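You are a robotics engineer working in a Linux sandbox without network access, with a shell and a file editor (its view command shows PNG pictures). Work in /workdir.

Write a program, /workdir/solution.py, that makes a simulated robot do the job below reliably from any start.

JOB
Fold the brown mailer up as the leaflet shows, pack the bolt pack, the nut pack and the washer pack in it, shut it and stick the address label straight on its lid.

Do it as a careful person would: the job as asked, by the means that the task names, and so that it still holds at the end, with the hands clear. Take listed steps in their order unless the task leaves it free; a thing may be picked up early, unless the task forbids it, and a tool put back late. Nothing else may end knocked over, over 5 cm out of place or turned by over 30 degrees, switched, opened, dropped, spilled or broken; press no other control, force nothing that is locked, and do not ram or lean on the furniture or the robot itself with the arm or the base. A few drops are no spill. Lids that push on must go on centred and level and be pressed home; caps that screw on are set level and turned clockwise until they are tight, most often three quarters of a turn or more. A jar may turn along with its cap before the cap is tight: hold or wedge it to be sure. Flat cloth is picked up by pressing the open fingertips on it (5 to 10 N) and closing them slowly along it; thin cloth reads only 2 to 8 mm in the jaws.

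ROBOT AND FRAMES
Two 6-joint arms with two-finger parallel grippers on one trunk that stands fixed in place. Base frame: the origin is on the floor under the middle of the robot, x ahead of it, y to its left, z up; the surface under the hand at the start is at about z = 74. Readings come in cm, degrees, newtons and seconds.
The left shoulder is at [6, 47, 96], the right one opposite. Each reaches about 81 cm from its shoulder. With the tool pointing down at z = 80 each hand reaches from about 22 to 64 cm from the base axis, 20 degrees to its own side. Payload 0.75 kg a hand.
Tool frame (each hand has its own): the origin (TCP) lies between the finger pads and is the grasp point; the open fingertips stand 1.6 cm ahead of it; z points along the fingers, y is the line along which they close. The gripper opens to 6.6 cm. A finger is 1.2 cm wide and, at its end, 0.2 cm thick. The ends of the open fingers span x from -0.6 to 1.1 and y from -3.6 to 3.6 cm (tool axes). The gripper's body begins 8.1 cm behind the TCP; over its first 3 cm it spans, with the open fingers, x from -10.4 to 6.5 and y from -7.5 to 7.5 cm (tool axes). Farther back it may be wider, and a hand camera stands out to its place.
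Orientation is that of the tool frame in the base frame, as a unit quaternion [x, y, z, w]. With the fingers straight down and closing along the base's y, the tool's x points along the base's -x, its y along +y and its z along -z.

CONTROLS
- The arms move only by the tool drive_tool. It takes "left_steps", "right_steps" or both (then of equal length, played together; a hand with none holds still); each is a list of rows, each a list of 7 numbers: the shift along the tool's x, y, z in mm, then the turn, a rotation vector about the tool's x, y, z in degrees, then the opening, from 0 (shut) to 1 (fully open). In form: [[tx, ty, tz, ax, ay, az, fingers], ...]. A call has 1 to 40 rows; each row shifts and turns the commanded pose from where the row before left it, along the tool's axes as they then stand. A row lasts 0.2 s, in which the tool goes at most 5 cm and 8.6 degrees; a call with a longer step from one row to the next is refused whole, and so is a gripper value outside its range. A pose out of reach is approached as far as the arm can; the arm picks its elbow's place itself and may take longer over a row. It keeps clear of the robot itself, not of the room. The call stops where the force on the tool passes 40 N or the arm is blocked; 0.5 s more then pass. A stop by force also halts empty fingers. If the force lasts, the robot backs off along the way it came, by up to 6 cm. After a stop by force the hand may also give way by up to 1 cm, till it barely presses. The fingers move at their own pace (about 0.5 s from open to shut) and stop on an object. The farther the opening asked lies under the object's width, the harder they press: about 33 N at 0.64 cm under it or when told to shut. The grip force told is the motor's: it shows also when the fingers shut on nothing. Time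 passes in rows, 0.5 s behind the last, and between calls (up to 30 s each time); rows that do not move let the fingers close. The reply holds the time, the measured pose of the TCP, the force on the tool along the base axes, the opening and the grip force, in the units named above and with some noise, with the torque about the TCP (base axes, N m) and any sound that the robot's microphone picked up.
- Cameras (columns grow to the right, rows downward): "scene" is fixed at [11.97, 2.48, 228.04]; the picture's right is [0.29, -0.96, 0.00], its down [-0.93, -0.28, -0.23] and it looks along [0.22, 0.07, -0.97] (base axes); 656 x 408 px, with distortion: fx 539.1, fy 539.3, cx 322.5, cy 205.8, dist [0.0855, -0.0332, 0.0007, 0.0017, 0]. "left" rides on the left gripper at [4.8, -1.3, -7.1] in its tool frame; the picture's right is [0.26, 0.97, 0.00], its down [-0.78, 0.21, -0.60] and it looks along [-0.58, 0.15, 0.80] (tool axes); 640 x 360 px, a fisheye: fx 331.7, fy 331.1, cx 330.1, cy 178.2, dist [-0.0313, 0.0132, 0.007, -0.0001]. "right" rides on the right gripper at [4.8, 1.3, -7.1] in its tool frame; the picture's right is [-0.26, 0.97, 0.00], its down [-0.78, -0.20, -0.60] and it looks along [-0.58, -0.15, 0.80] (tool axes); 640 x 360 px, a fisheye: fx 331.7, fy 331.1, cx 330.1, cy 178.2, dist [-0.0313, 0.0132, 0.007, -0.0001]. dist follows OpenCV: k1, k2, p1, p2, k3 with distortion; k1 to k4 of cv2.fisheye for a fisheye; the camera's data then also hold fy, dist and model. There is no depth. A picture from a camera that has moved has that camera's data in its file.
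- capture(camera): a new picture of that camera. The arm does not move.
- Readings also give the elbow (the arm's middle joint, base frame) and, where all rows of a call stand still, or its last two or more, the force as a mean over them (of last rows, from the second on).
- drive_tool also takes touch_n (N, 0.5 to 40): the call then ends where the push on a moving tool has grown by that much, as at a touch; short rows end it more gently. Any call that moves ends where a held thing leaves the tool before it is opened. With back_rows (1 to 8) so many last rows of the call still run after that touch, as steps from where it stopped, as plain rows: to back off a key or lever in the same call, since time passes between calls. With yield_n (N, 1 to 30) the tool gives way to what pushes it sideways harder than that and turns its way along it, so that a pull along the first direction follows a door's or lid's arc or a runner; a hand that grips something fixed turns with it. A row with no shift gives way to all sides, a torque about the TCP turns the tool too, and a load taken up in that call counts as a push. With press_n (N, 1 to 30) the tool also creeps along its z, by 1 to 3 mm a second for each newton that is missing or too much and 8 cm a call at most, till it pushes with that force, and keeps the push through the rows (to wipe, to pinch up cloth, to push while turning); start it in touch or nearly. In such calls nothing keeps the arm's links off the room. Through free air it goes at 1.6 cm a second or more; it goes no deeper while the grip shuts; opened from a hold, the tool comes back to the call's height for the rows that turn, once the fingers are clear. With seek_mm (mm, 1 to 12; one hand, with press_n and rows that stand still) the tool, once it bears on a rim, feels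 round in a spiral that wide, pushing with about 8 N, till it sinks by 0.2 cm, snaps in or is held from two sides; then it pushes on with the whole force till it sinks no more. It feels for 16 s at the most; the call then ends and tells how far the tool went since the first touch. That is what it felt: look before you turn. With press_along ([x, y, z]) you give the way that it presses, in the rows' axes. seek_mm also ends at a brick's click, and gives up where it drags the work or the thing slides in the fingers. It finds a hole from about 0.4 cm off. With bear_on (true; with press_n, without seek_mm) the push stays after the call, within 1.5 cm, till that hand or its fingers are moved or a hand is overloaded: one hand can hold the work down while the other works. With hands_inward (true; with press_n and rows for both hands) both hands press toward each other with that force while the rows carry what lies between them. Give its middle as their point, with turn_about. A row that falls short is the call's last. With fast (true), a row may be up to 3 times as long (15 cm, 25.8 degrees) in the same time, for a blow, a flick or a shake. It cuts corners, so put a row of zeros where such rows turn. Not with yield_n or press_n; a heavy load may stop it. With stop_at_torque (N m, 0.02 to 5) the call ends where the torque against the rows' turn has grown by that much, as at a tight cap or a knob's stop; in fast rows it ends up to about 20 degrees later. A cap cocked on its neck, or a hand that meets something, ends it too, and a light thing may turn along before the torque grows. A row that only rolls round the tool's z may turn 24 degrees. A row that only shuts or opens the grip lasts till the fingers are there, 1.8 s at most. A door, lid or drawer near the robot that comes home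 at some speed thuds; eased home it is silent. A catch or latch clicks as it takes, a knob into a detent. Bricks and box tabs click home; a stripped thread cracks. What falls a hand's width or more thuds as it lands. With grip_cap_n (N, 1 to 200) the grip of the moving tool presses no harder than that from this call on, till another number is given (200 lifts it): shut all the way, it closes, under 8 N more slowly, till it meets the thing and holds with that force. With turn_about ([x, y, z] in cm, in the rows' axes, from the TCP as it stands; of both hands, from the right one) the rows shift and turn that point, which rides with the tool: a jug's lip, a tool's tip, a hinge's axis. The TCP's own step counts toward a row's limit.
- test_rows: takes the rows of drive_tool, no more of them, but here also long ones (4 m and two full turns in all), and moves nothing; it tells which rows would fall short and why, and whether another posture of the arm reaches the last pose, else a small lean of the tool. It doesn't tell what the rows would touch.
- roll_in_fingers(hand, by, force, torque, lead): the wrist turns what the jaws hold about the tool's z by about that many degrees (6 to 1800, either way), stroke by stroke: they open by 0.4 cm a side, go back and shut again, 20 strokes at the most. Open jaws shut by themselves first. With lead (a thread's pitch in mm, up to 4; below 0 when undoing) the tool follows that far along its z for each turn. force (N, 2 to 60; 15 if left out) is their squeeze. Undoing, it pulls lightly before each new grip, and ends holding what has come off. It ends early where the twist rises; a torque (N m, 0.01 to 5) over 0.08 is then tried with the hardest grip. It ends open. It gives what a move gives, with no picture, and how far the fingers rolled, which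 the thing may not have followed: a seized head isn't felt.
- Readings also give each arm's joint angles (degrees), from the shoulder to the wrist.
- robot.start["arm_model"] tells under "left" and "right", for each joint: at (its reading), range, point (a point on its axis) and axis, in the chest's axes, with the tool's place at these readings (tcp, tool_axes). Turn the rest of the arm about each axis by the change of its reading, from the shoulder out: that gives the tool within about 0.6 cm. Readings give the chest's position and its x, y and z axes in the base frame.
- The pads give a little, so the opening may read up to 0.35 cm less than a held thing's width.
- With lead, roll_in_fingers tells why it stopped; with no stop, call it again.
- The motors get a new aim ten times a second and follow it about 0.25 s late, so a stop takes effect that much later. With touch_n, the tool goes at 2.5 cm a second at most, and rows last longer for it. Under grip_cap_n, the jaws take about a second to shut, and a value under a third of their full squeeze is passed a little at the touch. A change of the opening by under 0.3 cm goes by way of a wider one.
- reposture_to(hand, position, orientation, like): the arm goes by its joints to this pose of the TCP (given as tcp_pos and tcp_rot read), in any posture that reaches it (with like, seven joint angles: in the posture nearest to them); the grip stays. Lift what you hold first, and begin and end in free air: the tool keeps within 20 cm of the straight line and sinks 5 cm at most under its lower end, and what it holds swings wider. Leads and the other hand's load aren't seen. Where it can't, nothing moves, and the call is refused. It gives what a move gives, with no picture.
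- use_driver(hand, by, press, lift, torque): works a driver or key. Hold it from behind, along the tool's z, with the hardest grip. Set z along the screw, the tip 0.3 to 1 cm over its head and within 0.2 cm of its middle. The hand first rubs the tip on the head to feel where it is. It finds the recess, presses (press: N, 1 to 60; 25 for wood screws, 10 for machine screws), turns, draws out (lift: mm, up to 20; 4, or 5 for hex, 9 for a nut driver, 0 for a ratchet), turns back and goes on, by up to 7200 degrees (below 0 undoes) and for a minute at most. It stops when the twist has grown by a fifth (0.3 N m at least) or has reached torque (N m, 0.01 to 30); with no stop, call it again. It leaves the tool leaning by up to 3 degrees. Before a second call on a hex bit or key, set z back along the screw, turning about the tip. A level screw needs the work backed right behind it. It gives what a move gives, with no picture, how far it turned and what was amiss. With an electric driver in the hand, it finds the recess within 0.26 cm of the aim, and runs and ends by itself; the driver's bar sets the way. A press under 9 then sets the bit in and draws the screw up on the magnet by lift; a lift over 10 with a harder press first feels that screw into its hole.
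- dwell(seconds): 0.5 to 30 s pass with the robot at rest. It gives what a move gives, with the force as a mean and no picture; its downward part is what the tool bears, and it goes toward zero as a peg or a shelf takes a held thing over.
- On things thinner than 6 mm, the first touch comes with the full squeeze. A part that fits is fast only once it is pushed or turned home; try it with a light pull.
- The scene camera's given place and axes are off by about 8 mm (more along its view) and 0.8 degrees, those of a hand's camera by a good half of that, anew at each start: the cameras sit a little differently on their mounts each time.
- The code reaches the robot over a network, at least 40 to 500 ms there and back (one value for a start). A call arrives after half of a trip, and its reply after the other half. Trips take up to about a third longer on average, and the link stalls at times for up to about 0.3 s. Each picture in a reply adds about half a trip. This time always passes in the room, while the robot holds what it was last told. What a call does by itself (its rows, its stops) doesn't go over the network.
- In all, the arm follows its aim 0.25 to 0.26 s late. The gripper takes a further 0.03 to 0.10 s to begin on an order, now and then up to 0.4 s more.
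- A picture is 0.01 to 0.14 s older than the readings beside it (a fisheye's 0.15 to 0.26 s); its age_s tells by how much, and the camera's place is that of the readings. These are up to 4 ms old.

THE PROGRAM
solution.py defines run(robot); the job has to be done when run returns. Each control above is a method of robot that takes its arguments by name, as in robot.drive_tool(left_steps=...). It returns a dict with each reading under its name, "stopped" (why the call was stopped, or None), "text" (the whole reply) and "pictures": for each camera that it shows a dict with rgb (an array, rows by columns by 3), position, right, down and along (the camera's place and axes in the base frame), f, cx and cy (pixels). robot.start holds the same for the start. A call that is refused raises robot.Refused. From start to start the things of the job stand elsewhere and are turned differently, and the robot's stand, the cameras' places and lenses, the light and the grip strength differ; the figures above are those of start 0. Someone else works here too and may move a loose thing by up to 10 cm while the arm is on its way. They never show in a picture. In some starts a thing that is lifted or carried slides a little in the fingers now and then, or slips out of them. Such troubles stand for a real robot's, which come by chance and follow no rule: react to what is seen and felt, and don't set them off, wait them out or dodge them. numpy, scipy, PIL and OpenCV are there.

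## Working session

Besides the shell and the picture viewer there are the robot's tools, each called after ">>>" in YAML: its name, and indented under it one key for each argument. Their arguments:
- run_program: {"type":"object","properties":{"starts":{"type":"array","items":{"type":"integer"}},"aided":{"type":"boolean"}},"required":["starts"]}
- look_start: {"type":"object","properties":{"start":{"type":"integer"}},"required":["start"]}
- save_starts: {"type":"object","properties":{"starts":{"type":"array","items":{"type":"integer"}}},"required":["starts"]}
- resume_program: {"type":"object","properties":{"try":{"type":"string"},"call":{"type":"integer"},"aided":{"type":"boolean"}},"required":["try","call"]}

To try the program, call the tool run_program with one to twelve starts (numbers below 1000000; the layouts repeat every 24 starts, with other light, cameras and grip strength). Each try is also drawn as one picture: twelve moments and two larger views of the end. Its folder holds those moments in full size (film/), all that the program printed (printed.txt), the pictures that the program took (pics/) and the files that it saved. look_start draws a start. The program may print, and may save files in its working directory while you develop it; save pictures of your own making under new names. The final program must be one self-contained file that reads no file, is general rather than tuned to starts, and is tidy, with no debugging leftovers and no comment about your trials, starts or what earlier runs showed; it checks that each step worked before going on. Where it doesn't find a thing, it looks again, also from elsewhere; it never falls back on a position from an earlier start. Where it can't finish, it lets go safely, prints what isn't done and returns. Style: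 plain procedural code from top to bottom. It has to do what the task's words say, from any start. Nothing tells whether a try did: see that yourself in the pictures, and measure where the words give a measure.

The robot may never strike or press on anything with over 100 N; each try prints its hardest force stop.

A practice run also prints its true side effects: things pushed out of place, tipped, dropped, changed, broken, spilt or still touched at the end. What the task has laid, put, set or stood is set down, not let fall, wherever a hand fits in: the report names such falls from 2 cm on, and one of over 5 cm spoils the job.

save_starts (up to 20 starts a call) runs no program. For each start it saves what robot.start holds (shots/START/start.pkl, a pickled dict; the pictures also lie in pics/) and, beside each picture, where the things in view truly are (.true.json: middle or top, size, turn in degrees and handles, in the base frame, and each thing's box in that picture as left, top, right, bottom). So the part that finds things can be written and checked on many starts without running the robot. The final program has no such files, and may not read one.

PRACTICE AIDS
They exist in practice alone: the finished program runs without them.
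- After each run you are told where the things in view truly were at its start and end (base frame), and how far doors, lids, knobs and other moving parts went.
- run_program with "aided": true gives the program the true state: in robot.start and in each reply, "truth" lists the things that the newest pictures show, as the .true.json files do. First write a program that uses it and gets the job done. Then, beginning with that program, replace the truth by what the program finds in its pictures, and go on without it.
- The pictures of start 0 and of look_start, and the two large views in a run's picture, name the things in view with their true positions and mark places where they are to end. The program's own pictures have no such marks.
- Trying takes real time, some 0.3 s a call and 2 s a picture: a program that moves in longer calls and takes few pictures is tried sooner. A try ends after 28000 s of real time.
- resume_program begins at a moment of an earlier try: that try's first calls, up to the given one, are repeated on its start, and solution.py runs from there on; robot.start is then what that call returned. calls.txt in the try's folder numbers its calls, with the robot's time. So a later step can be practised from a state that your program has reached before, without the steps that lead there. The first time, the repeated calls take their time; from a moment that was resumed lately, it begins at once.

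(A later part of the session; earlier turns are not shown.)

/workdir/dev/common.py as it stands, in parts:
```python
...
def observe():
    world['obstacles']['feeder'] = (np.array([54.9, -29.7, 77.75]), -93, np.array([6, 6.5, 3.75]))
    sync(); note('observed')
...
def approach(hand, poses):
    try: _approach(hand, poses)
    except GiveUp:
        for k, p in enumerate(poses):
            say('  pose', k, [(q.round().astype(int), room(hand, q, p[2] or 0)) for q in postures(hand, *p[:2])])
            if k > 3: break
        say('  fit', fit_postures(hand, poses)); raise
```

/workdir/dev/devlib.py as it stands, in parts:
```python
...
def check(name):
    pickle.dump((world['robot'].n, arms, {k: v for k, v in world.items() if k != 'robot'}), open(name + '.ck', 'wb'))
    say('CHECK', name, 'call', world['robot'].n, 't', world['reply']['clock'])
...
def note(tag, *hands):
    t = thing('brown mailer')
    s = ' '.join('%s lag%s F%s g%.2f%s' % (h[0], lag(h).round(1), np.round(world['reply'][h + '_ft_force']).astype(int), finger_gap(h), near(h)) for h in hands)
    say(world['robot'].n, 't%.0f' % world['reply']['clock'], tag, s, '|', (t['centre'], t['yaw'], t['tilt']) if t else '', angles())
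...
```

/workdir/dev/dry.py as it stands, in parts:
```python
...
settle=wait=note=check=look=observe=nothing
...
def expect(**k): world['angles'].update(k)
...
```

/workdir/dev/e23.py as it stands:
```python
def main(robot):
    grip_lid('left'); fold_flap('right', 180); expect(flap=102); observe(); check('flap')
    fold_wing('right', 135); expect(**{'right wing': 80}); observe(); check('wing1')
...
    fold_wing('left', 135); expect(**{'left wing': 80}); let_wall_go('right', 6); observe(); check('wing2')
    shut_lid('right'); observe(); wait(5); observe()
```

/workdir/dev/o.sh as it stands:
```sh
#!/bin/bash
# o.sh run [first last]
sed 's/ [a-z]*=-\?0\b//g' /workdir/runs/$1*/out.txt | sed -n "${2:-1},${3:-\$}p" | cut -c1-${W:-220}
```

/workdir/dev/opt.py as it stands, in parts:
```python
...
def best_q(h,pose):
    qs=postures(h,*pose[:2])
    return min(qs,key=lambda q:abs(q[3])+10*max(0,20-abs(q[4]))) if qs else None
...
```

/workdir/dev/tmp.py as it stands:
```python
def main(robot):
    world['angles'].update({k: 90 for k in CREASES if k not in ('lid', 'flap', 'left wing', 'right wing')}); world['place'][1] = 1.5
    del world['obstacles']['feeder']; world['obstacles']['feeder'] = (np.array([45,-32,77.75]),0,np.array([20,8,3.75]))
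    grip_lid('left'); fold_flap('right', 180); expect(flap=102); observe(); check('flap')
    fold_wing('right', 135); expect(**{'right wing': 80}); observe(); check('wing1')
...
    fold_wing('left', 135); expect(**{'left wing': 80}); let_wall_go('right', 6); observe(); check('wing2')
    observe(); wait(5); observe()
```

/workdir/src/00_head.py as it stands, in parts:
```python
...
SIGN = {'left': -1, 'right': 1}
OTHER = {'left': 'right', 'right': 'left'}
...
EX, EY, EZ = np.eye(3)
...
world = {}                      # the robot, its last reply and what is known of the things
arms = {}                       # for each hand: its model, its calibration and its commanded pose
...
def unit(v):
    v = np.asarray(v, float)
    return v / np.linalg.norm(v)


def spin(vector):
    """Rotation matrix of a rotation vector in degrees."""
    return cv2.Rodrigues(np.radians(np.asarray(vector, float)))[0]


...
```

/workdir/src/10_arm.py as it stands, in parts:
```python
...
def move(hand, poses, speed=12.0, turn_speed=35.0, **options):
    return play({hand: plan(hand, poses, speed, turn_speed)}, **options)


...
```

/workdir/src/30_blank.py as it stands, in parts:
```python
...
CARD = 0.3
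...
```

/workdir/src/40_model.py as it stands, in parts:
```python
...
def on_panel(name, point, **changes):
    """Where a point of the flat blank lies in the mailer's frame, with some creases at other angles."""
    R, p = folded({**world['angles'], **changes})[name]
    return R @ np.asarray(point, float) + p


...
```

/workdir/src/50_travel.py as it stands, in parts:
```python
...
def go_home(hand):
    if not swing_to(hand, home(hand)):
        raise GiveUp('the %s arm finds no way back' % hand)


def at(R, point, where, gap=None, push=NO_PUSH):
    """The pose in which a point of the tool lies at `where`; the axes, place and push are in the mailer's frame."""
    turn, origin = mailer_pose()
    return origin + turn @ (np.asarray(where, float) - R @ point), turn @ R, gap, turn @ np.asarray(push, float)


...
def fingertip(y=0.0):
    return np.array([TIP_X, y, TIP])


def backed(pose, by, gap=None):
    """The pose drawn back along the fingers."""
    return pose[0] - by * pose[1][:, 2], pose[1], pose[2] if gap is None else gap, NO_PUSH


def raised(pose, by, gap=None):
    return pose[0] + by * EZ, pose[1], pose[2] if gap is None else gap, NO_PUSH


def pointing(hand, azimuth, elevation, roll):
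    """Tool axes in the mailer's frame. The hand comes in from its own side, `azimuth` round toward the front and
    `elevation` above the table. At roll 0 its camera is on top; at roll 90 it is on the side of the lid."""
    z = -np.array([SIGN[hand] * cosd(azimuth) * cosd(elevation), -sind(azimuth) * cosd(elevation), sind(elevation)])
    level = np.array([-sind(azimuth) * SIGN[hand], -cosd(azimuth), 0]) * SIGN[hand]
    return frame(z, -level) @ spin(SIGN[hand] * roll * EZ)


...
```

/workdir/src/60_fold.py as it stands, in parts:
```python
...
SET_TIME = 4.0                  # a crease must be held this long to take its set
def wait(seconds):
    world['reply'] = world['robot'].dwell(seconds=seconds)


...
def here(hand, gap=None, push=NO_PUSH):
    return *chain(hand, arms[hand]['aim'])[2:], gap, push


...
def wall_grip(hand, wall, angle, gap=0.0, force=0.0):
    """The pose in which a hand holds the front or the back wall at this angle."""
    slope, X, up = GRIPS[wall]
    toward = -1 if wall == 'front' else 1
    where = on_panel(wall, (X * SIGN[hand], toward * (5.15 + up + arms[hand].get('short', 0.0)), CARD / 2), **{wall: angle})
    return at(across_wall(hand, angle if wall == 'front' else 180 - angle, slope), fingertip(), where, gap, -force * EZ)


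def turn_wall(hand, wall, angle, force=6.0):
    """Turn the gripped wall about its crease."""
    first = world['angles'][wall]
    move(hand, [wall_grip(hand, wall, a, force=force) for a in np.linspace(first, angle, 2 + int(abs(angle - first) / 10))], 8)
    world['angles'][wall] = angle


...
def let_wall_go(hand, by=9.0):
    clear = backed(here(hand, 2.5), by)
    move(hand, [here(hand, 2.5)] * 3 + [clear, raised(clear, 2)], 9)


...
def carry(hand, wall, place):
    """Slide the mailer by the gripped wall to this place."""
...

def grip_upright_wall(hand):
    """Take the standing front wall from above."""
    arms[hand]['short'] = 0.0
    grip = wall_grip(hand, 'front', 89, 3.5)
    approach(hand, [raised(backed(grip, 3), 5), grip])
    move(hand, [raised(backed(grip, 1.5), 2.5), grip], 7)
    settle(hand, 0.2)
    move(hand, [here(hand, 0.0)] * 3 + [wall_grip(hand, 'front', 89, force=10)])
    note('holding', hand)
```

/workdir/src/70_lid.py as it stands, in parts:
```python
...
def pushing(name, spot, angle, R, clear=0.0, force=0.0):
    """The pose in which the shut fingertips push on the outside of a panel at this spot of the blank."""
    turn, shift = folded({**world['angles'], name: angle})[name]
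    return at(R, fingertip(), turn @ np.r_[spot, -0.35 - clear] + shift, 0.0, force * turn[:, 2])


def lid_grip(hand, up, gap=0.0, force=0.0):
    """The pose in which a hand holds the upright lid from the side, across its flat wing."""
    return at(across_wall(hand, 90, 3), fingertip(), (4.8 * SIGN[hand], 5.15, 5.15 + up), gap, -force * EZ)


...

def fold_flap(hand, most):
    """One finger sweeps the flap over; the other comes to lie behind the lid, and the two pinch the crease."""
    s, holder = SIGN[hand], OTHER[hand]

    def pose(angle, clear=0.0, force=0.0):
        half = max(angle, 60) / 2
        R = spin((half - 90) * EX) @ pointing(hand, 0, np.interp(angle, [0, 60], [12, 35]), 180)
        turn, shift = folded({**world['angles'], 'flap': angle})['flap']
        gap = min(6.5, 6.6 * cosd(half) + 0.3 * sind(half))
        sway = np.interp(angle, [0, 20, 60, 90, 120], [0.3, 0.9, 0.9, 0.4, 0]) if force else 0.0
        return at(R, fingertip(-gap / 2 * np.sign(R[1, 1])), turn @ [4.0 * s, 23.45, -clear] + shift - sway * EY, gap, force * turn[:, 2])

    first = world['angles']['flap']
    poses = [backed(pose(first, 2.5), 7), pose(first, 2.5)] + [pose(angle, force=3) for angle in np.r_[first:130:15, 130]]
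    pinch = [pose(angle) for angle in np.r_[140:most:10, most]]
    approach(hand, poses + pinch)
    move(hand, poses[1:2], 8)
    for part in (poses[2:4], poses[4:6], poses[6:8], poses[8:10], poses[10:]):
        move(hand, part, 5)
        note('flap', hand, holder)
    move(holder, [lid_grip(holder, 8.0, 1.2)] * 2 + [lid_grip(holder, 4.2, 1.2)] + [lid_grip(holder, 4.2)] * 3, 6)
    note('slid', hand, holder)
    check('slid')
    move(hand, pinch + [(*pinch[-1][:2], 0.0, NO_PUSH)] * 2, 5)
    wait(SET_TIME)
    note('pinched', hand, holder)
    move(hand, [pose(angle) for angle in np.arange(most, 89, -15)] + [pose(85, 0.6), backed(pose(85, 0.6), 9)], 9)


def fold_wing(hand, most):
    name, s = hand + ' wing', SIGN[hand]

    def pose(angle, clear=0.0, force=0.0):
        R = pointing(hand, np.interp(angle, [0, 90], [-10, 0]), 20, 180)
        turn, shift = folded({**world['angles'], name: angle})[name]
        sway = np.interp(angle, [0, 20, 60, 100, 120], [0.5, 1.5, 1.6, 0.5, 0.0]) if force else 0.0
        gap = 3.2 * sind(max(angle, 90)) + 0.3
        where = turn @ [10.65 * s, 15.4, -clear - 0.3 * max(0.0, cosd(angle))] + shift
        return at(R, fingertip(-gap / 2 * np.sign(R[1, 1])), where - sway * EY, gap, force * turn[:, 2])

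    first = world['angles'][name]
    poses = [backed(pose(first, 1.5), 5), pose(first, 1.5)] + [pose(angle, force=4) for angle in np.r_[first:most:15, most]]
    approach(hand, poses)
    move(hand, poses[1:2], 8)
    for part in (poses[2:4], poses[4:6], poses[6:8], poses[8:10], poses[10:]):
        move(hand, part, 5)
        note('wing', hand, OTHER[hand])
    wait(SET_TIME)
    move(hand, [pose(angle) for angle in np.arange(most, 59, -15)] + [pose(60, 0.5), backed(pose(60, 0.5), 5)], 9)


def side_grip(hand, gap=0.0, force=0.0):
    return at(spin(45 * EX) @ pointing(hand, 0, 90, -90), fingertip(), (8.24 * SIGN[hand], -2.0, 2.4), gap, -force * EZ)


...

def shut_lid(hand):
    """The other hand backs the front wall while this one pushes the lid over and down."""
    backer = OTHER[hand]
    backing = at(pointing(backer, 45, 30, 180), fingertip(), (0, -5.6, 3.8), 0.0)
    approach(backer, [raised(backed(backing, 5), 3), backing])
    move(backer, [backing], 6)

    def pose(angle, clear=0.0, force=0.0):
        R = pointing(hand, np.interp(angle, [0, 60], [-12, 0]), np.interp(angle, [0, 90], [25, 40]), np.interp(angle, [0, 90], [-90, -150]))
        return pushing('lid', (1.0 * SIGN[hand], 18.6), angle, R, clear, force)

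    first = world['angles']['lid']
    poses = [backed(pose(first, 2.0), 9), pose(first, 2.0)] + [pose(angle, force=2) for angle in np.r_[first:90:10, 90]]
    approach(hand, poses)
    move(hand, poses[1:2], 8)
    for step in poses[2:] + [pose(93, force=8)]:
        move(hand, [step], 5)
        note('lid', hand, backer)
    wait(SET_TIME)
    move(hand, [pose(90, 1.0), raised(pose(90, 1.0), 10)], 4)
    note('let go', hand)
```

>>> resume_program:
  try: "042_start20"
  call: 189
  aided: true

```text
start 20: the program ran to its end; ended at 443 s after 32 calls; force stops 1, the hardest at 43 N; side effects: sp box lid is still touched; picture: runs/044_start20/film.png
truly, at the start (base frame, cm): brown mailer middle [40.9, -0.7, 74.1], turned -88.0 degrees; bolt pack middle [57.6, 14.9, 75.0], turned 19.0 degrees; brown mailer inside top [41.3, -0.7, 74.3], turned -88.0 degrees; nut pack middle [45.2, 23.0, 74.9], turned 88.0 degrees; washer pack middle [64.6, 41.4, 74.9], turned 117.0 degrees; address label middle [50.4, -29.4, 81.5], turned -93.0 degrees; brown mailer right front ear middle [33.7, -11.4, 74.1], turned to -0.0 degrees (shut 90.0, open 0.0); brown mailer front wall middle [33.3, -0.9, 74.1], turned to 0.0 degrees (shut 90.0, open 0.0); brown mailer left front ear middle [33.1, 9.5, 74.1], turned to -0.0 degrees (shut 90.0, open 0.0); brown mailer right outer wall middle [41.2, -11.8, 74.1], turned to -0.0 degrees (shut 90.0, open 0.0); brown mailer left inner wall middle [40.4, 16.0, 74.1], turned to 0.0 degrees (shut 90.0, open 0.0); brown mailer left wall top middle [40.5, 13.2, 74.1], turned to -0.0 degrees (shut 90.0, open 0.0); brown mailer right wall top middle [41.3, -14.6, 74.1], turned to -0.0 degrees (shut 90.0, open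 0.0); brown mailer left outer wall middle [40.6, 10.4, 74.1], turned to -0.0 degrees (shut 90.0, open 0.0); brown mailer right inner wall middle [41.3, -17.4, 74.1], turned to 0.0 degrees (shut 90.0, open 0.0); brown mailer right back ear middle [48.7, -11.0, 74.1], turned to 0.0 degrees (shut 90.0, open 0.0)
truly, at the end (base frame, cm): brown mailer middle [43.5, 2.1, 74.2], turned -88.0 degrees; bolt pack middle [57.7, 18.6, 75.0], turned -1.0 degrees; brown mailer inside top [43.9, 2.1, 74.3], turned -88.0 degrees; nut pack middle [49.1, 25.9, 74.9], turned 66.0 degrees; washer pack middle [64.6, 41.4, 74.9], turned 117.0 degrees; address label middle [50.4, -29.4, 81.5], turned -93.0 degrees; brown mailer left lid wing middle [48.0, 11.4, 84.2], turned to 1.5 degrees (shut 90.0, open 0.0); brown mailer right front ear middle [40.8, -6.3, 76.5], turned to 89.4 degrees (shut 90.0, open 0.0); brown mailer right wall top middle [43.7, -6.2, 79.1], turned to 93.8 degrees (shut 90.0, open 0.0); brown mailer lid middle [48.3, 2.2, 84.1], turned to 0.6 degrees (shut 90.0, open 0.0); brown mailer right inner wall middle [43.7, -5.8, 76.7], turned to 85.3 degrees (shut 90.0, open 0.0); brown mailer right outer wall middle [43.7, -6.5, 76.7], turned to 89.5 degrees (shut 90.0, open 0.0); brown mailer left wall top middle [43.2, 10.3, 79.2], turned to 81.1 degrees (shut 90.0, open 0.0); brown mailer front wall middle [38.4, 1.9, 76.6], turned to 91.5 degrees (shut 90.0, open 0.0); brown mailer left inner wall middle [43.2, 9.9, 76.8], turned to 97.9 degrees (shut 90.0, open 0.0); brown mailer left outer wall middle [43.2, 10.7, 76.7], turned to 89.5 degrees (shut 90.0, open 0.0)
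truly, parts that move: brown mailer right front ear turns from 90 (shut) to 0 (open) degrees: -0 at the start, -0 to 89.4 on the way, 89.4 at the end; brown mailer front wall turns from 90 (shut) to 0 (open) degrees: 0 at the start, 0 to 91.5 on the way, 91.5 at the end; brown mailer left front ear turns from 90 (shut) to 0 (open) degrees: -0 at the start, -0 to -0 on the way, -0 at the end; brown mailer right outer wall turns from 90 (shut) to 0 (open) degrees: -0 at the start, -0 to 89.5 on the way, 89.5 at the end; brown mailer left inner wall turns from 90 (shut) to 0 (open) degrees: 0 at the start, 0 to 98 on the way, 97.9 at the end; brown mailer left wall top turns from 90 (shut) to 0 (open) degrees: -0 at the start, -0 to 81.1 on the way, 81.1 at the end; brown mailer right wall top turns from 90 (shut) to 0 (open) degrees: -0 at the start, -0 to 93.9 on the way, 93.8 at the end; brown mailer left outer wall turns from 90 (shut) to 0 (open) degrees: -0 at the start, -0 to 89.5 on the way, 89.5 at the end
['text'] and not world.get('tolerate'): world['reply'] = r; note('STOP', *HANDS); raise GiveUp('force stop')
                                                                                                                                      ^^^^^^^^^^^^^^^^^^^^^^^^^^
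<run_path>.GiveUp: force stop
```

```bash
cd /workdir; dev/o.sh 044 | sed -E 's/ (.fe|.be|.ow|.wt|.iw|fw|bw)=-?[0-9]*//g'
```

```text
194 t389 lid held l lag[0.2 0.1 0.1] F[-5  3 10] g0.19 | ([40.9, 1.1, 74.2], -91.0, 0) l=1 rlw=-1
198 t397 flap r lag[ 0.2 -0.2 -0.2] F[ 3 -2 -2] g5.86 l lag[-0.3 -0.3  0.1] F[-5  4  9] g0.24 | ([40.5, 1.1, 74.1], -94.0, 0) l=4 tf=11 rlw=-1
199 t398 flap r lag[ 0.9 -0.7  0.2] F[-4 -6  5] g5.86 l lag[-0.5 -0.4  0.1] F[-6  4 10] g0.27 | ([40.2, 1.1, 74.1], -96.0, 0) l=5 tf=14 rlw=-1
200 t400 flap r lag[ 1.6 -1.4 -0.1] F[20  4 -2] g5.32 l lag[-0.7 -0.6  0. ] F[-5  4  8] g0.32 | ([39.9, 1.1, 74.1], -99.0, 0) l=5 tf=7 llw=1 rlw=-1
201 t401 flap r lag[ 1.5 -1.4 -0.2] F[16  4 -2] g4.19 l lag[-0.6 -0.6  0.1] F[-5  1  8] g0.30 | ([39.8, 1.1, 74.1], -99.0, 0) l=4 tf=1 llw=2 rlw=-1
202 t403 flap r lag[ 1.5 -1.2 -0.1] F[12  4 -3] g3.05 l lag[-0.5 -0.6  0.1] F[-5  1  9] g0.27 | ([39.8, 1.0, 74.2], -97.0, 0) l=2 tf=1 llw=2 rlw=-1
203 t406 slid r lag[ 1.1 -1.  -0.2] F[10  3 -3] g3.00 l lag[-0.3 -0.3  0.8] F[-11   5   8] g0.32 | ([39.7, 1.1, 74.2], -99.0, 0) l=2 tf=1 llw=2 rlw=-1
CHECK slid call 203 t 405.5
205 t412 pinched r lag[ 0.7 -0.5  0.4] F[10  3 -3] g0.00 l lag[-0.2 -0.4  0.8] F[-6  3  7] g0.22 | ([40.3, 0.6, 74.2], -95.0, 0) l=2 tf=2 llw=1 rlw=2
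206 t417 observed  | ([40.3, -0.1, 74.2], -92.0, 1) l=2 tf=1 llw=1 rlw=1
CHECK flap call 206 t 416.7
210 t422 wing r lag[-0.7  0.6 -0.3] F[11  3 -7] g3.46 l lag[-0.5 -0.6  0.7] F[-4  1  7] g0.30 | ([39.4, 0.7, 74.3], -99.0, 1) l=2 tf=1 llw=1 rlw=12
211 t424 wing r lag[-0.5  0.5 -0.1] F[10  0 -6] g3.48 l lag[-0.6 -0.7  0.7] F[-4  2  6] g0.32 | ([39.2, 0.9, 74.2], -100.0, 1) l=2 tf=1 llw=3 rlw=37
212 t425 wing r lag[-0.4  0.4 -0.1] F[10  1 -7] g3.48 l lag[-0.5 -0.6  0.8] F[-4  1  5] g0.30 | ([39.4, 0.8, 74.3], -99.0, 1) l=2 tf=1 llw=2 rlw=70
213 t426 wing r lag[ 0.1 -0.   0.2] F[-6 -6  2] g3.38 l lag[-0.1 -0.4  0.8] F[-5  2  7] g0.22 | ([40.2, 0.3, 74.4], -94.0, 1) l=2 tf=1 llw=2 rlw=100
214 t427 wing r lag[ 0.8 -0.7  0.2] F[-6 -7  2] g2.59 l lag[ 0.3 -0.   0.8] F[-2  3  5] g0.19 | ([41.0, 0.4, 74.4], -90.0, 2) l=2 tf=1 llw=2 rlw=114
216 t435 observed  | ([41.0, 0.4, 74.2], -91.0, 0) l=1 tf=1 llw=2 rlw=66
CHECK wing1 call 216 t 434.6
   >> 221 ['stopped in row 2 (right hand): the force on the tool passed its limit at 43 N (the readings are from after the stop); the commanded pose is now the measured one']
221 t443 STOP l lag[2.2 1.6 0.7] F[ 1 -1  0] g0.19 r lag[-0.3  1.6  2.9] F[-1 -2 -2] g3.51 | ([43.4, 2.1, 74.2], -88.0, 0) l=1 tf=1 llw=2
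Traceback (most recent call last):
  File "solution.py", line 1235, in run
    try: main(px)
         ~~~~^^^^
  File "solution.py", line 1309, in main
    grip_side_wall('right'); let_wall_go('left'); observe(); check('swap')
    ~~~~~~~~~~~~~~^^^^^^^^^
  File "solution.py", line 1153, in grip_side_wall
    settle(hand, 0.2)
    ~~~~~~^^^^^^^^^^^
  File "solution.py", line 297, in settle
    play({hand: [standing(hand)] * 2})
    ~~~~^^^^^^^^^^^^^^^^^^^^^^^^^^^^^^
  File "solution.py", line 241, in play
    world['reply'] = world['robot'].drive_tool(**{hand + '_steps': rows for hand, (rows, _) in played.items()}, **options)
                     ~~~~~~~~~~~~~~~~~~~~~~~~~^^^^^^^^^^^^^^^^^^^^^^^^^^^^^^^^^^^^^^^^^^^^^^^^^^^^^^^^^^^^^^^^^^^^^^^^^^^^
  File "solution.py", line 1196, in f
    if r.get('stopped') and 'left the tool' not in r['text'] and not world.get('tolerate'): world['reply'] = r; note('STOP', *HANDS); raise GiveUp('force stop')
                                                                                                                                      ^^^^^^^^^^^^^^^^^^^^^^^^^^
<run_path>.GiveUp: force stop
```

```bash
cd /workdir; python3 - <<'E'
s=open('src/70_lid.py').read()
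a=s.index('def lid_grip'); b=s.index('def fold_wing'); c=s.index('def side_grip')
s=s[:a]+'''def fold_flap(hand, most):
    """Take the flap from the side and turn it about its crease."""
    def pose(angle, gap=0.0, force=0.0):
        where = on_panel('flap', (4.8 * SIGN[hand], 23.2, CARD / 2), flap=angle)
        toward = unit(on_panel('lid', (0, 10.15, 0)) - where * [0, 1, 1])
        return at(spin((angle + world['angles']['lid']) * EX) @ pointing(hand, 0, 0, 0), fingertip(), where, gap, force * toward)

    first = world['angles']['flap']
    arc = [pose(angle, force=np.interp(angle, [0, 20], [0, 4])) for angle in np.r_[first:most:15, most]]
    approach(hand, [backed(pose(first, 3.5), 7), pose(first, 3.5)] + arc)
    move(hand, [pose(first, 3.5)], 8)
    settle(hand, 0.2)
    move(hand, [pose(first)] * 4)
    for part in (arc[:3], arc[3:5], arc[5:7], arc[7:9], arc[9:]):
        move(hand, part, 5)
        note('flap', hand, OTHER[hand])
    wait(SET_TIME)
    move(hand, [pose(angle) for angle in np.r_[most:90:-15, 90]] + [pose(90, 1.5)] * 3 + [backed(pose(90, 1.5), 9)], 9)


'''+s[b:c].replace("force=4)","force=np.interp(angle, [0, 135], [3, 8]))")+'''def shut_lid(hand):
    """The other hand holds a finger inside the front wall, like a shoehorn, while this one pushes the lid over and down."""
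    guide = OTHER[hand]
    R = spin(36 * EX) @ pointing(guide, 0, 65, 180)
    rear = fingertip(0.55 * np.sign(R[1, 1]))
    horn = at(R, rear, (2.0 * SIGN[guide], -4.55, 4.5), 1.1, -4 * EZ)
    wide = at(R, fingertip(1.2 * np.sign(R[1, 1])), (2.0 * SIGN[guide], -3.9, 4.9), 2.4)
    approach(guide, [raised(backed(wide, 3), 3), wide, horn])
    move(guide, [wide], 6)
    settle(guide, 0.2)
    move(guide, [horn] * 3, 3)
    note('horn', guide)

    def pose(angle, clear=0.0, force=0.0):
        R = pointing(hand, np.interp(angle, [0, 60], [-12, 0]), np.interp(angle, [0, 90], [25, 40]), np.interp(angle, [0, 90], [-90, -150]))
        return pushing('lid', (3.0 * SIGN[hand], 17.8), angle, R, clear, force)

    first = world['angles']['lid']
    poses = [backed(pose(first, 2.0), 9), pose(first, 2.0)] + [pose(angle, force=3) for angle in np.r_[first:50:12, 50:80:6]]
    approach(hand, poses + [pose(93)])
    move(hand, poses[1:2], 8)
    for step in poses[2:]:
        move(hand, [step], 5)
        note('lid', hand, guide)
    check('entered')
    move(guide, [backed(here(guide), 3), raised(backed(here(guide), 7), -1)], 4)
    note('out', hand, guide)
    for step in (pose(85, force=5), pose(90, force=8), pose(92, force=12)):
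        move(hand, [step], 3)
        note('lid', hand)
    wait(SET_TIME)
    move(hand, [pose(90, 1.0), raised(pose(90, 1.0), 10)], 4)
    note('let go', hand)
'''
open('src/70_lid.py','w').write(s)
s=open('src/60_fold.py').read()
s=s.replace("grip = wall_grip(hand, 'front', 89, 3.5)","grip = wall_grip(hand, 'front', angle, 3.5)").replace("[wall_grip(hand, 'front', 89, force=10)]","[wall_grip(hand, 'front', angle, force=12)]").replace("def grip_upright_wall(hand):","def grip_upright_wall(hand, angle=89):")
s=s.replace("    approach(hand, [raised(backed(grip, 3), 5), grip])\n    move(hand, [raised(backed(grip, 1.5), 2.5), grip], 7)","    approach(hand, [raised(backed(grip, 5), 3), grip])\n    move(hand, [raised(backed(grip, 2.5), 1.5), grip], 7)")
open('src/60_fold.py','w').write(s)
open('dev/e23.py','w').write('''def main(robot):
    move('left', [raised(here('left'), 4)]); go_home('left')
    carry('right', 'front', np.array([42., 2.5, -90.])); turn_wall('right', 'front', 89, 12); observe(); check('moved')
    fold_flap('left', 152); expect(flap=90); observe(); check('flap')
    fold_wing('left', 135); expect(**{'left wing': 80}); observe(); check('wing1')
    let_wall_go('right'); grip_upright_wall('left', 85); observe(); check('swap')
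    fold_wing('right', 135); expect(**{'right wing': 80}); let_wall_go('left', 6); observe(); check('wing2')
    shut_lid('right'); observe(); wait(5); observe()
''')
s=open('dev/tmp.py').read().split('\n')
open('dev/tmp.py','w').write('\n'.join(s[:3])+'''\n    arms["right"].update(short=0, opening=0); arms["right"]["aim"]=best_q("right", wall_grip("right","front",90))\n'''+open('dev/e23.py').read().split('\n',2)[2])
E
python3 dev/dry.py tmp.py 42 2>&1 | tail -40
```

```text
r carry carry 6 [  45   42   98   87   32 -120] q4min 31 right top -0.3 right inner -0.3 right outer -0.0 right front ear 0.0 front 0.1
r turn_wall turn_wall 4 [  45   42   99   88   31 -122] q4min 30 front 0.1 right top 0.2 right inner 0.2 right outer 0.3 right front ear 0.5
l fold_flap fold_flap 7 [ 24  41  99 109  75   7] q4min 74 flap 0.7
l fold_flap fold_flap 6 [ 25  42 101 110  75 -25] q4min 74 flap 0.7
l fold_flap fold_flap 6 [ 25  44 101 111  76 -57] q4min 75 left wing 0.2
l fold_flap fold_flap 6 [ 25  46 100 111  76 -88] q4min 75 left wing -0.8 lid 0.7
l fold_flap fold_flap 7 [  24   49   96  110   76 -120] q4min 76 left wing -1.0 lid 0.2
l fold_flap fold_flap 22 [ 13  41 109 101  83 -60] q4min 75 left wing -1.0 lid 0.2
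l fold_wing fold_wing 2 [  22   39  102   93   62 -138] q4min 61 left wing -0.5
l fold_wing fold_wing 2 [  24   40  100   95   60 -137] q4min 59 left wing -0.3
l fold_wing fold_wing 2 [  25   42   97   95   59 -135] q4min 58 left wing 0.4
l fold_wing fold_wing 11 [  13   38  100   83   69 -135] q4min 58 left wing 0.4
r let_wall_go let_wall_go 12 [  39   25  111   77   36 -114] q4min 30 right top 0.2 right inner 0.2 right outer 0.3 front 0.6 right front ear 0.6
l grip_upright_wall grip_upright_wall 6 [  42   37  110   99   32 -140] q4min 31 left wing 0.2 left top 0.4 left inner 0.4 left outer 0.5
l grip_upright_wall grip_upright_wall 6 [  42   37  110   99   32 -140] q4min 31 front -0.2 left wing 0.2 left top 0.3 left inner 0.3 left outer 0.4 left front ear 0.6
r fold_wing fold_wing 2 [  28   42   96   95   58 -135] q4min 57 right wing -0.5
r fold_wing fold_wing 2 [  30   43   94   97   55 -134] q4min 55 right wing -0.3
r fold_wing fold_wing 2 [  31   45   90   97   54 -131] q4min 54 right wing 0.4
r fold_wing fold_wing 11 [  20   40   96   87   65 -132] q4min 54 right wing 0.4
l let_wall_go let_wall_go 11 [  37   24  118   87   34 -131] q4min 31 left wing 0.2 front 0.2 left top 0.3 left inner 0.3 left outer 0.4
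r shut_lid shut_lid 2 [ 31  51  67  75  63 -21] q4min 62 flap -0.2 lid -0.2 right wing 0.1
r shut_lid shut_lid 2 [ 32  47  75  76  58 -30] q4min 58 lid -0.9 flap -0.7 right wing -0.3
r shut_lid shut_lid 2 [ 34  43  81  77  53 -39] q4min 53 lid -0.9 flap -0.9 right wing -0.7
r shut_lid shut_lid 2 [ 36  40  87  79  48 -48] q4min 48 right wing -1.1 flap -0.8 lid -0.2
r shut_lid shut_lid 2 [ 38  39  91  81  44 -57] q4min 43 right wing -1.0 flap -0.6
r shut_lid shut_lid 1 [ 38  38  92  81  43 -59] q4min 43 right wing -0.8 flap -0.3
r shut_lid shut_lid 1 [ 39  38  93  82  41 -63] q4min 40 right wing -0.4 flap 0.4
r shut_lid shut_lid 1 [ 40  38  95  83  39 -67] q4min 39 right wing -0.6
r shut_lid shut_lid 1 [ 40  38  95  83  38 -71] q4min 38 right wing -0.6
r shut_lid shut_lid 1 [ 41  38  95  82  37 -75] q4min 37 right wing -0.3
r shut_lid shut_lid 3 [ 41  40  95  81  36 -82] q4min 35 right wing -0.2
r shut_lid shut_lid 2 [ 42  40  95  81  35 -85] q4min 35 right wing 0.2
r shut_lid shut_lid 1 [ 42  41  95  81  35 -85] q4min 35 right wing 0.3
r shut_lid shut_lid 16 [ 42  28  93  62  40 -61] q4min 35 right wing 0.3 flap 0.6
time 98.4
```

```bash
cd /workdir && ls && cat mk.sh && cat src/70_lid.py && cat dev/e23.py
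```

```text
dev
mk.sh
pics
runs
shots
solution.py
src
start0
v
#!/bin/bash
# mk.sh experiment.py [try/checkpoint]
cd /workdir; cat src/[0-8]*.py dev/devlib.py dev/common.py dev/$1 > solution.py
[ -n "$2" ] && echo "RESUME='$2'" >> solution.py
python3 -c "import ast;ast.parse(open('solution.py').read())"; date


# ---------------------------------------------------------------- shutting the lid

def pushing(name, spot, angle, R, clear=0.0, force=0.0):
    """The pose in which the shut fingertips push on the outside of a panel at this spot of the blank."""
    turn, shift = folded({**world['angles'], name: angle})[name]
    return at(R, fingertip(), turn @ np.r_[spot, -0.35 - clear] + shift, 0.0, force * turn[:, 2])


def fold_flap(hand, most):
    """Take the flap from the side and turn it about its crease."""
    def pose(angle, gap=0.0, force=0.0):
        where = on_panel('flap', (4.8 * SIGN[hand], 23.2, CARD / 2), flap=angle)
        toward = unit(on_panel('lid', (0, 10.15, 0)) - where * [0, 1, 1])
        return at(spin((angle + world['angles']['lid']) * EX) @ pointing(hand, 0, 0, 0), fingertip(), where, gap, force * toward)

    first = world['angles']['flap']
    arc = [pose(angle, force=np.interp(angle, [0, 20], [0, 4])) for angle in np.r_[first:most:15, most]]
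    approach(hand, [backed(pose(first, 3.5), 7), pose(first, 3.5)] + arc)
    move(hand, [pose(first, 3.5)], 8)
    settle(hand, 0.2)
    move(hand, [pose(first)] * 4)
    for part in (arc[:3], arc[3:5], arc[5:7], arc[7:9], arc[9:]):
        move(hand, part, 5)
        note('flap', hand, OTHER[hand])
    wait(SET_TIME)
    move(hand, [pose(angle) for angle in np.r_[most:90:-15, 90]] + [pose(90, 1.5)] * 3 + [backed(pose(90, 1.5), 9)], 9)


def fold_wing(hand, most):
    name, s = hand + ' wing', SIGN[hand]

    def pose(angle, clear=0.0, force=0.0):
        R = pointing(hand, np.interp(angle, [0, 90], [-10, 0]), 20, 180)
        turn, shift = folded({**world['angles'], name: angle})[name]
        sway = np.interp(angle, [0, 20, 60, 100, 120], [0.5, 1.5, 1.6, 0.5, 0.0]) if force else 0.0
        gap = 3.2 * sind(max(angle, 90)) + 0.3
        where = turn @ [10.65 * s, 15.4, -clear - 0.3 * max(0.0, cosd(angle))] + shift
        return at(R, fingertip(-gap / 2 * np.sign(R[1, 1])), where - sway * EY, gap, force * turn[:, 2])

    first = world['angles'][name]
    poses = [backed(pose(first, 1.5), 5), pose(first, 1.5)] + [pose(angle, force=np.interp(angle, [0, 135], [3, 8])) for angle in np.r_[first:most:15, most]]
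    approach(hand, poses)
    move(hand, poses[1:2], 8)
    for part in (poses[2:4], poses[4:6], poses[6:8], poses[8:10], poses[10:]):
        move(hand, part, 5)
        note('wing', hand, OTHER[hand])
    wait(SET_TIME)
    move(hand, [pose(angle) for angle in np.arange(most, 59, -15)] + [pose(60, 0.5), backed(pose(60, 0.5), 5)], 9)


def shut_lid(hand):
    """The other hand holds a finger inside the front wall, like a shoehorn, while this one pushes the lid over and down."""
    guide = OTHER[hand]
    R = spin(36 * EX) @ pointing(guide, 0, 65, 180)
    rear = fingertip(0.55 * np.sign(R[1, 1]))
    horn = at(R, rear, (2.0 * SIGN[guide], -4.55, 4.5), 1.1, -4 * EZ)
    wide = at(R, fingertip(1.2 * np.sign(R[1, 1])), (2.0 * SIGN[guide], -3.9, 4.9), 2.4)
    approach(guide, [raised(backed(wide, 3), 3), wide, horn])
    move(guide, [wide], 6)
    settle(guide, 0.2)
    move(guide, [horn] * 3, 3)
    note('horn', guide)

    def pose(angle, clear=0.0, force=0.0):
        R = pointing(hand, np.interp(angle, [0, 60], [-12, 0]), np.interp(angle, [0, 90], [25, 40]), np.interp(angle, [0, 90], [-90, -150]))
        return pushing('lid', (3.0 * SIGN[hand], 17.8), angle, R, clear, force)

    first = world['angles']['lid']
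    poses = [backed(pose(first, 2.0), 9), pose(first, 2.0)] + [pose(angle, force=3) for angle in np.r_[first:50:12, 50:80:6]]
    approach(hand, poses + [pose(93)])
    move(hand, poses[1:2], 8)
    for step in poses[2:]:
        move(hand, [step], 5)
        note('lid', hand, guide)
    check('entered')
    move(guide, [backed(here(guide), 3), raised(backed(here(guide), 7), -1)], 4)
    note('out', hand, guide)
    for step in (pose(85, force=5), pose(90, force=8), pose(92, force=12)):
        move(hand, [step], 3)
        note('lid', hand)
    wait(SET_TIME)
    move(hand, [pose(90, 1.0), raised(pose(90, 1.0), 10)], 4)
    note('let go', hand)
def main(robot):
    move('left', [raised(here('left'), 4)]); go_home('left')
    carry('right', 'front', np.array([42., 2.5, -90.])); turn_wall('right', 'front', 89, 12); observe(); check('moved')
    fold_flap('left', 152); expect(flap=90); observe(); check('flap')
    fold_wing('left', 135); expect(**{'left wing': 80}); observe(); check('wing1')
    let_wall_go('right'); grip_upright_wall('left', 85); observe(); check('swap')
    fold_wing('right', 135); expect(**{'right wing': 80}); let_wall_go('left', 6); observe(); check('wing2')
    shut_lid('right'); observe(); wait(5); observe()
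```

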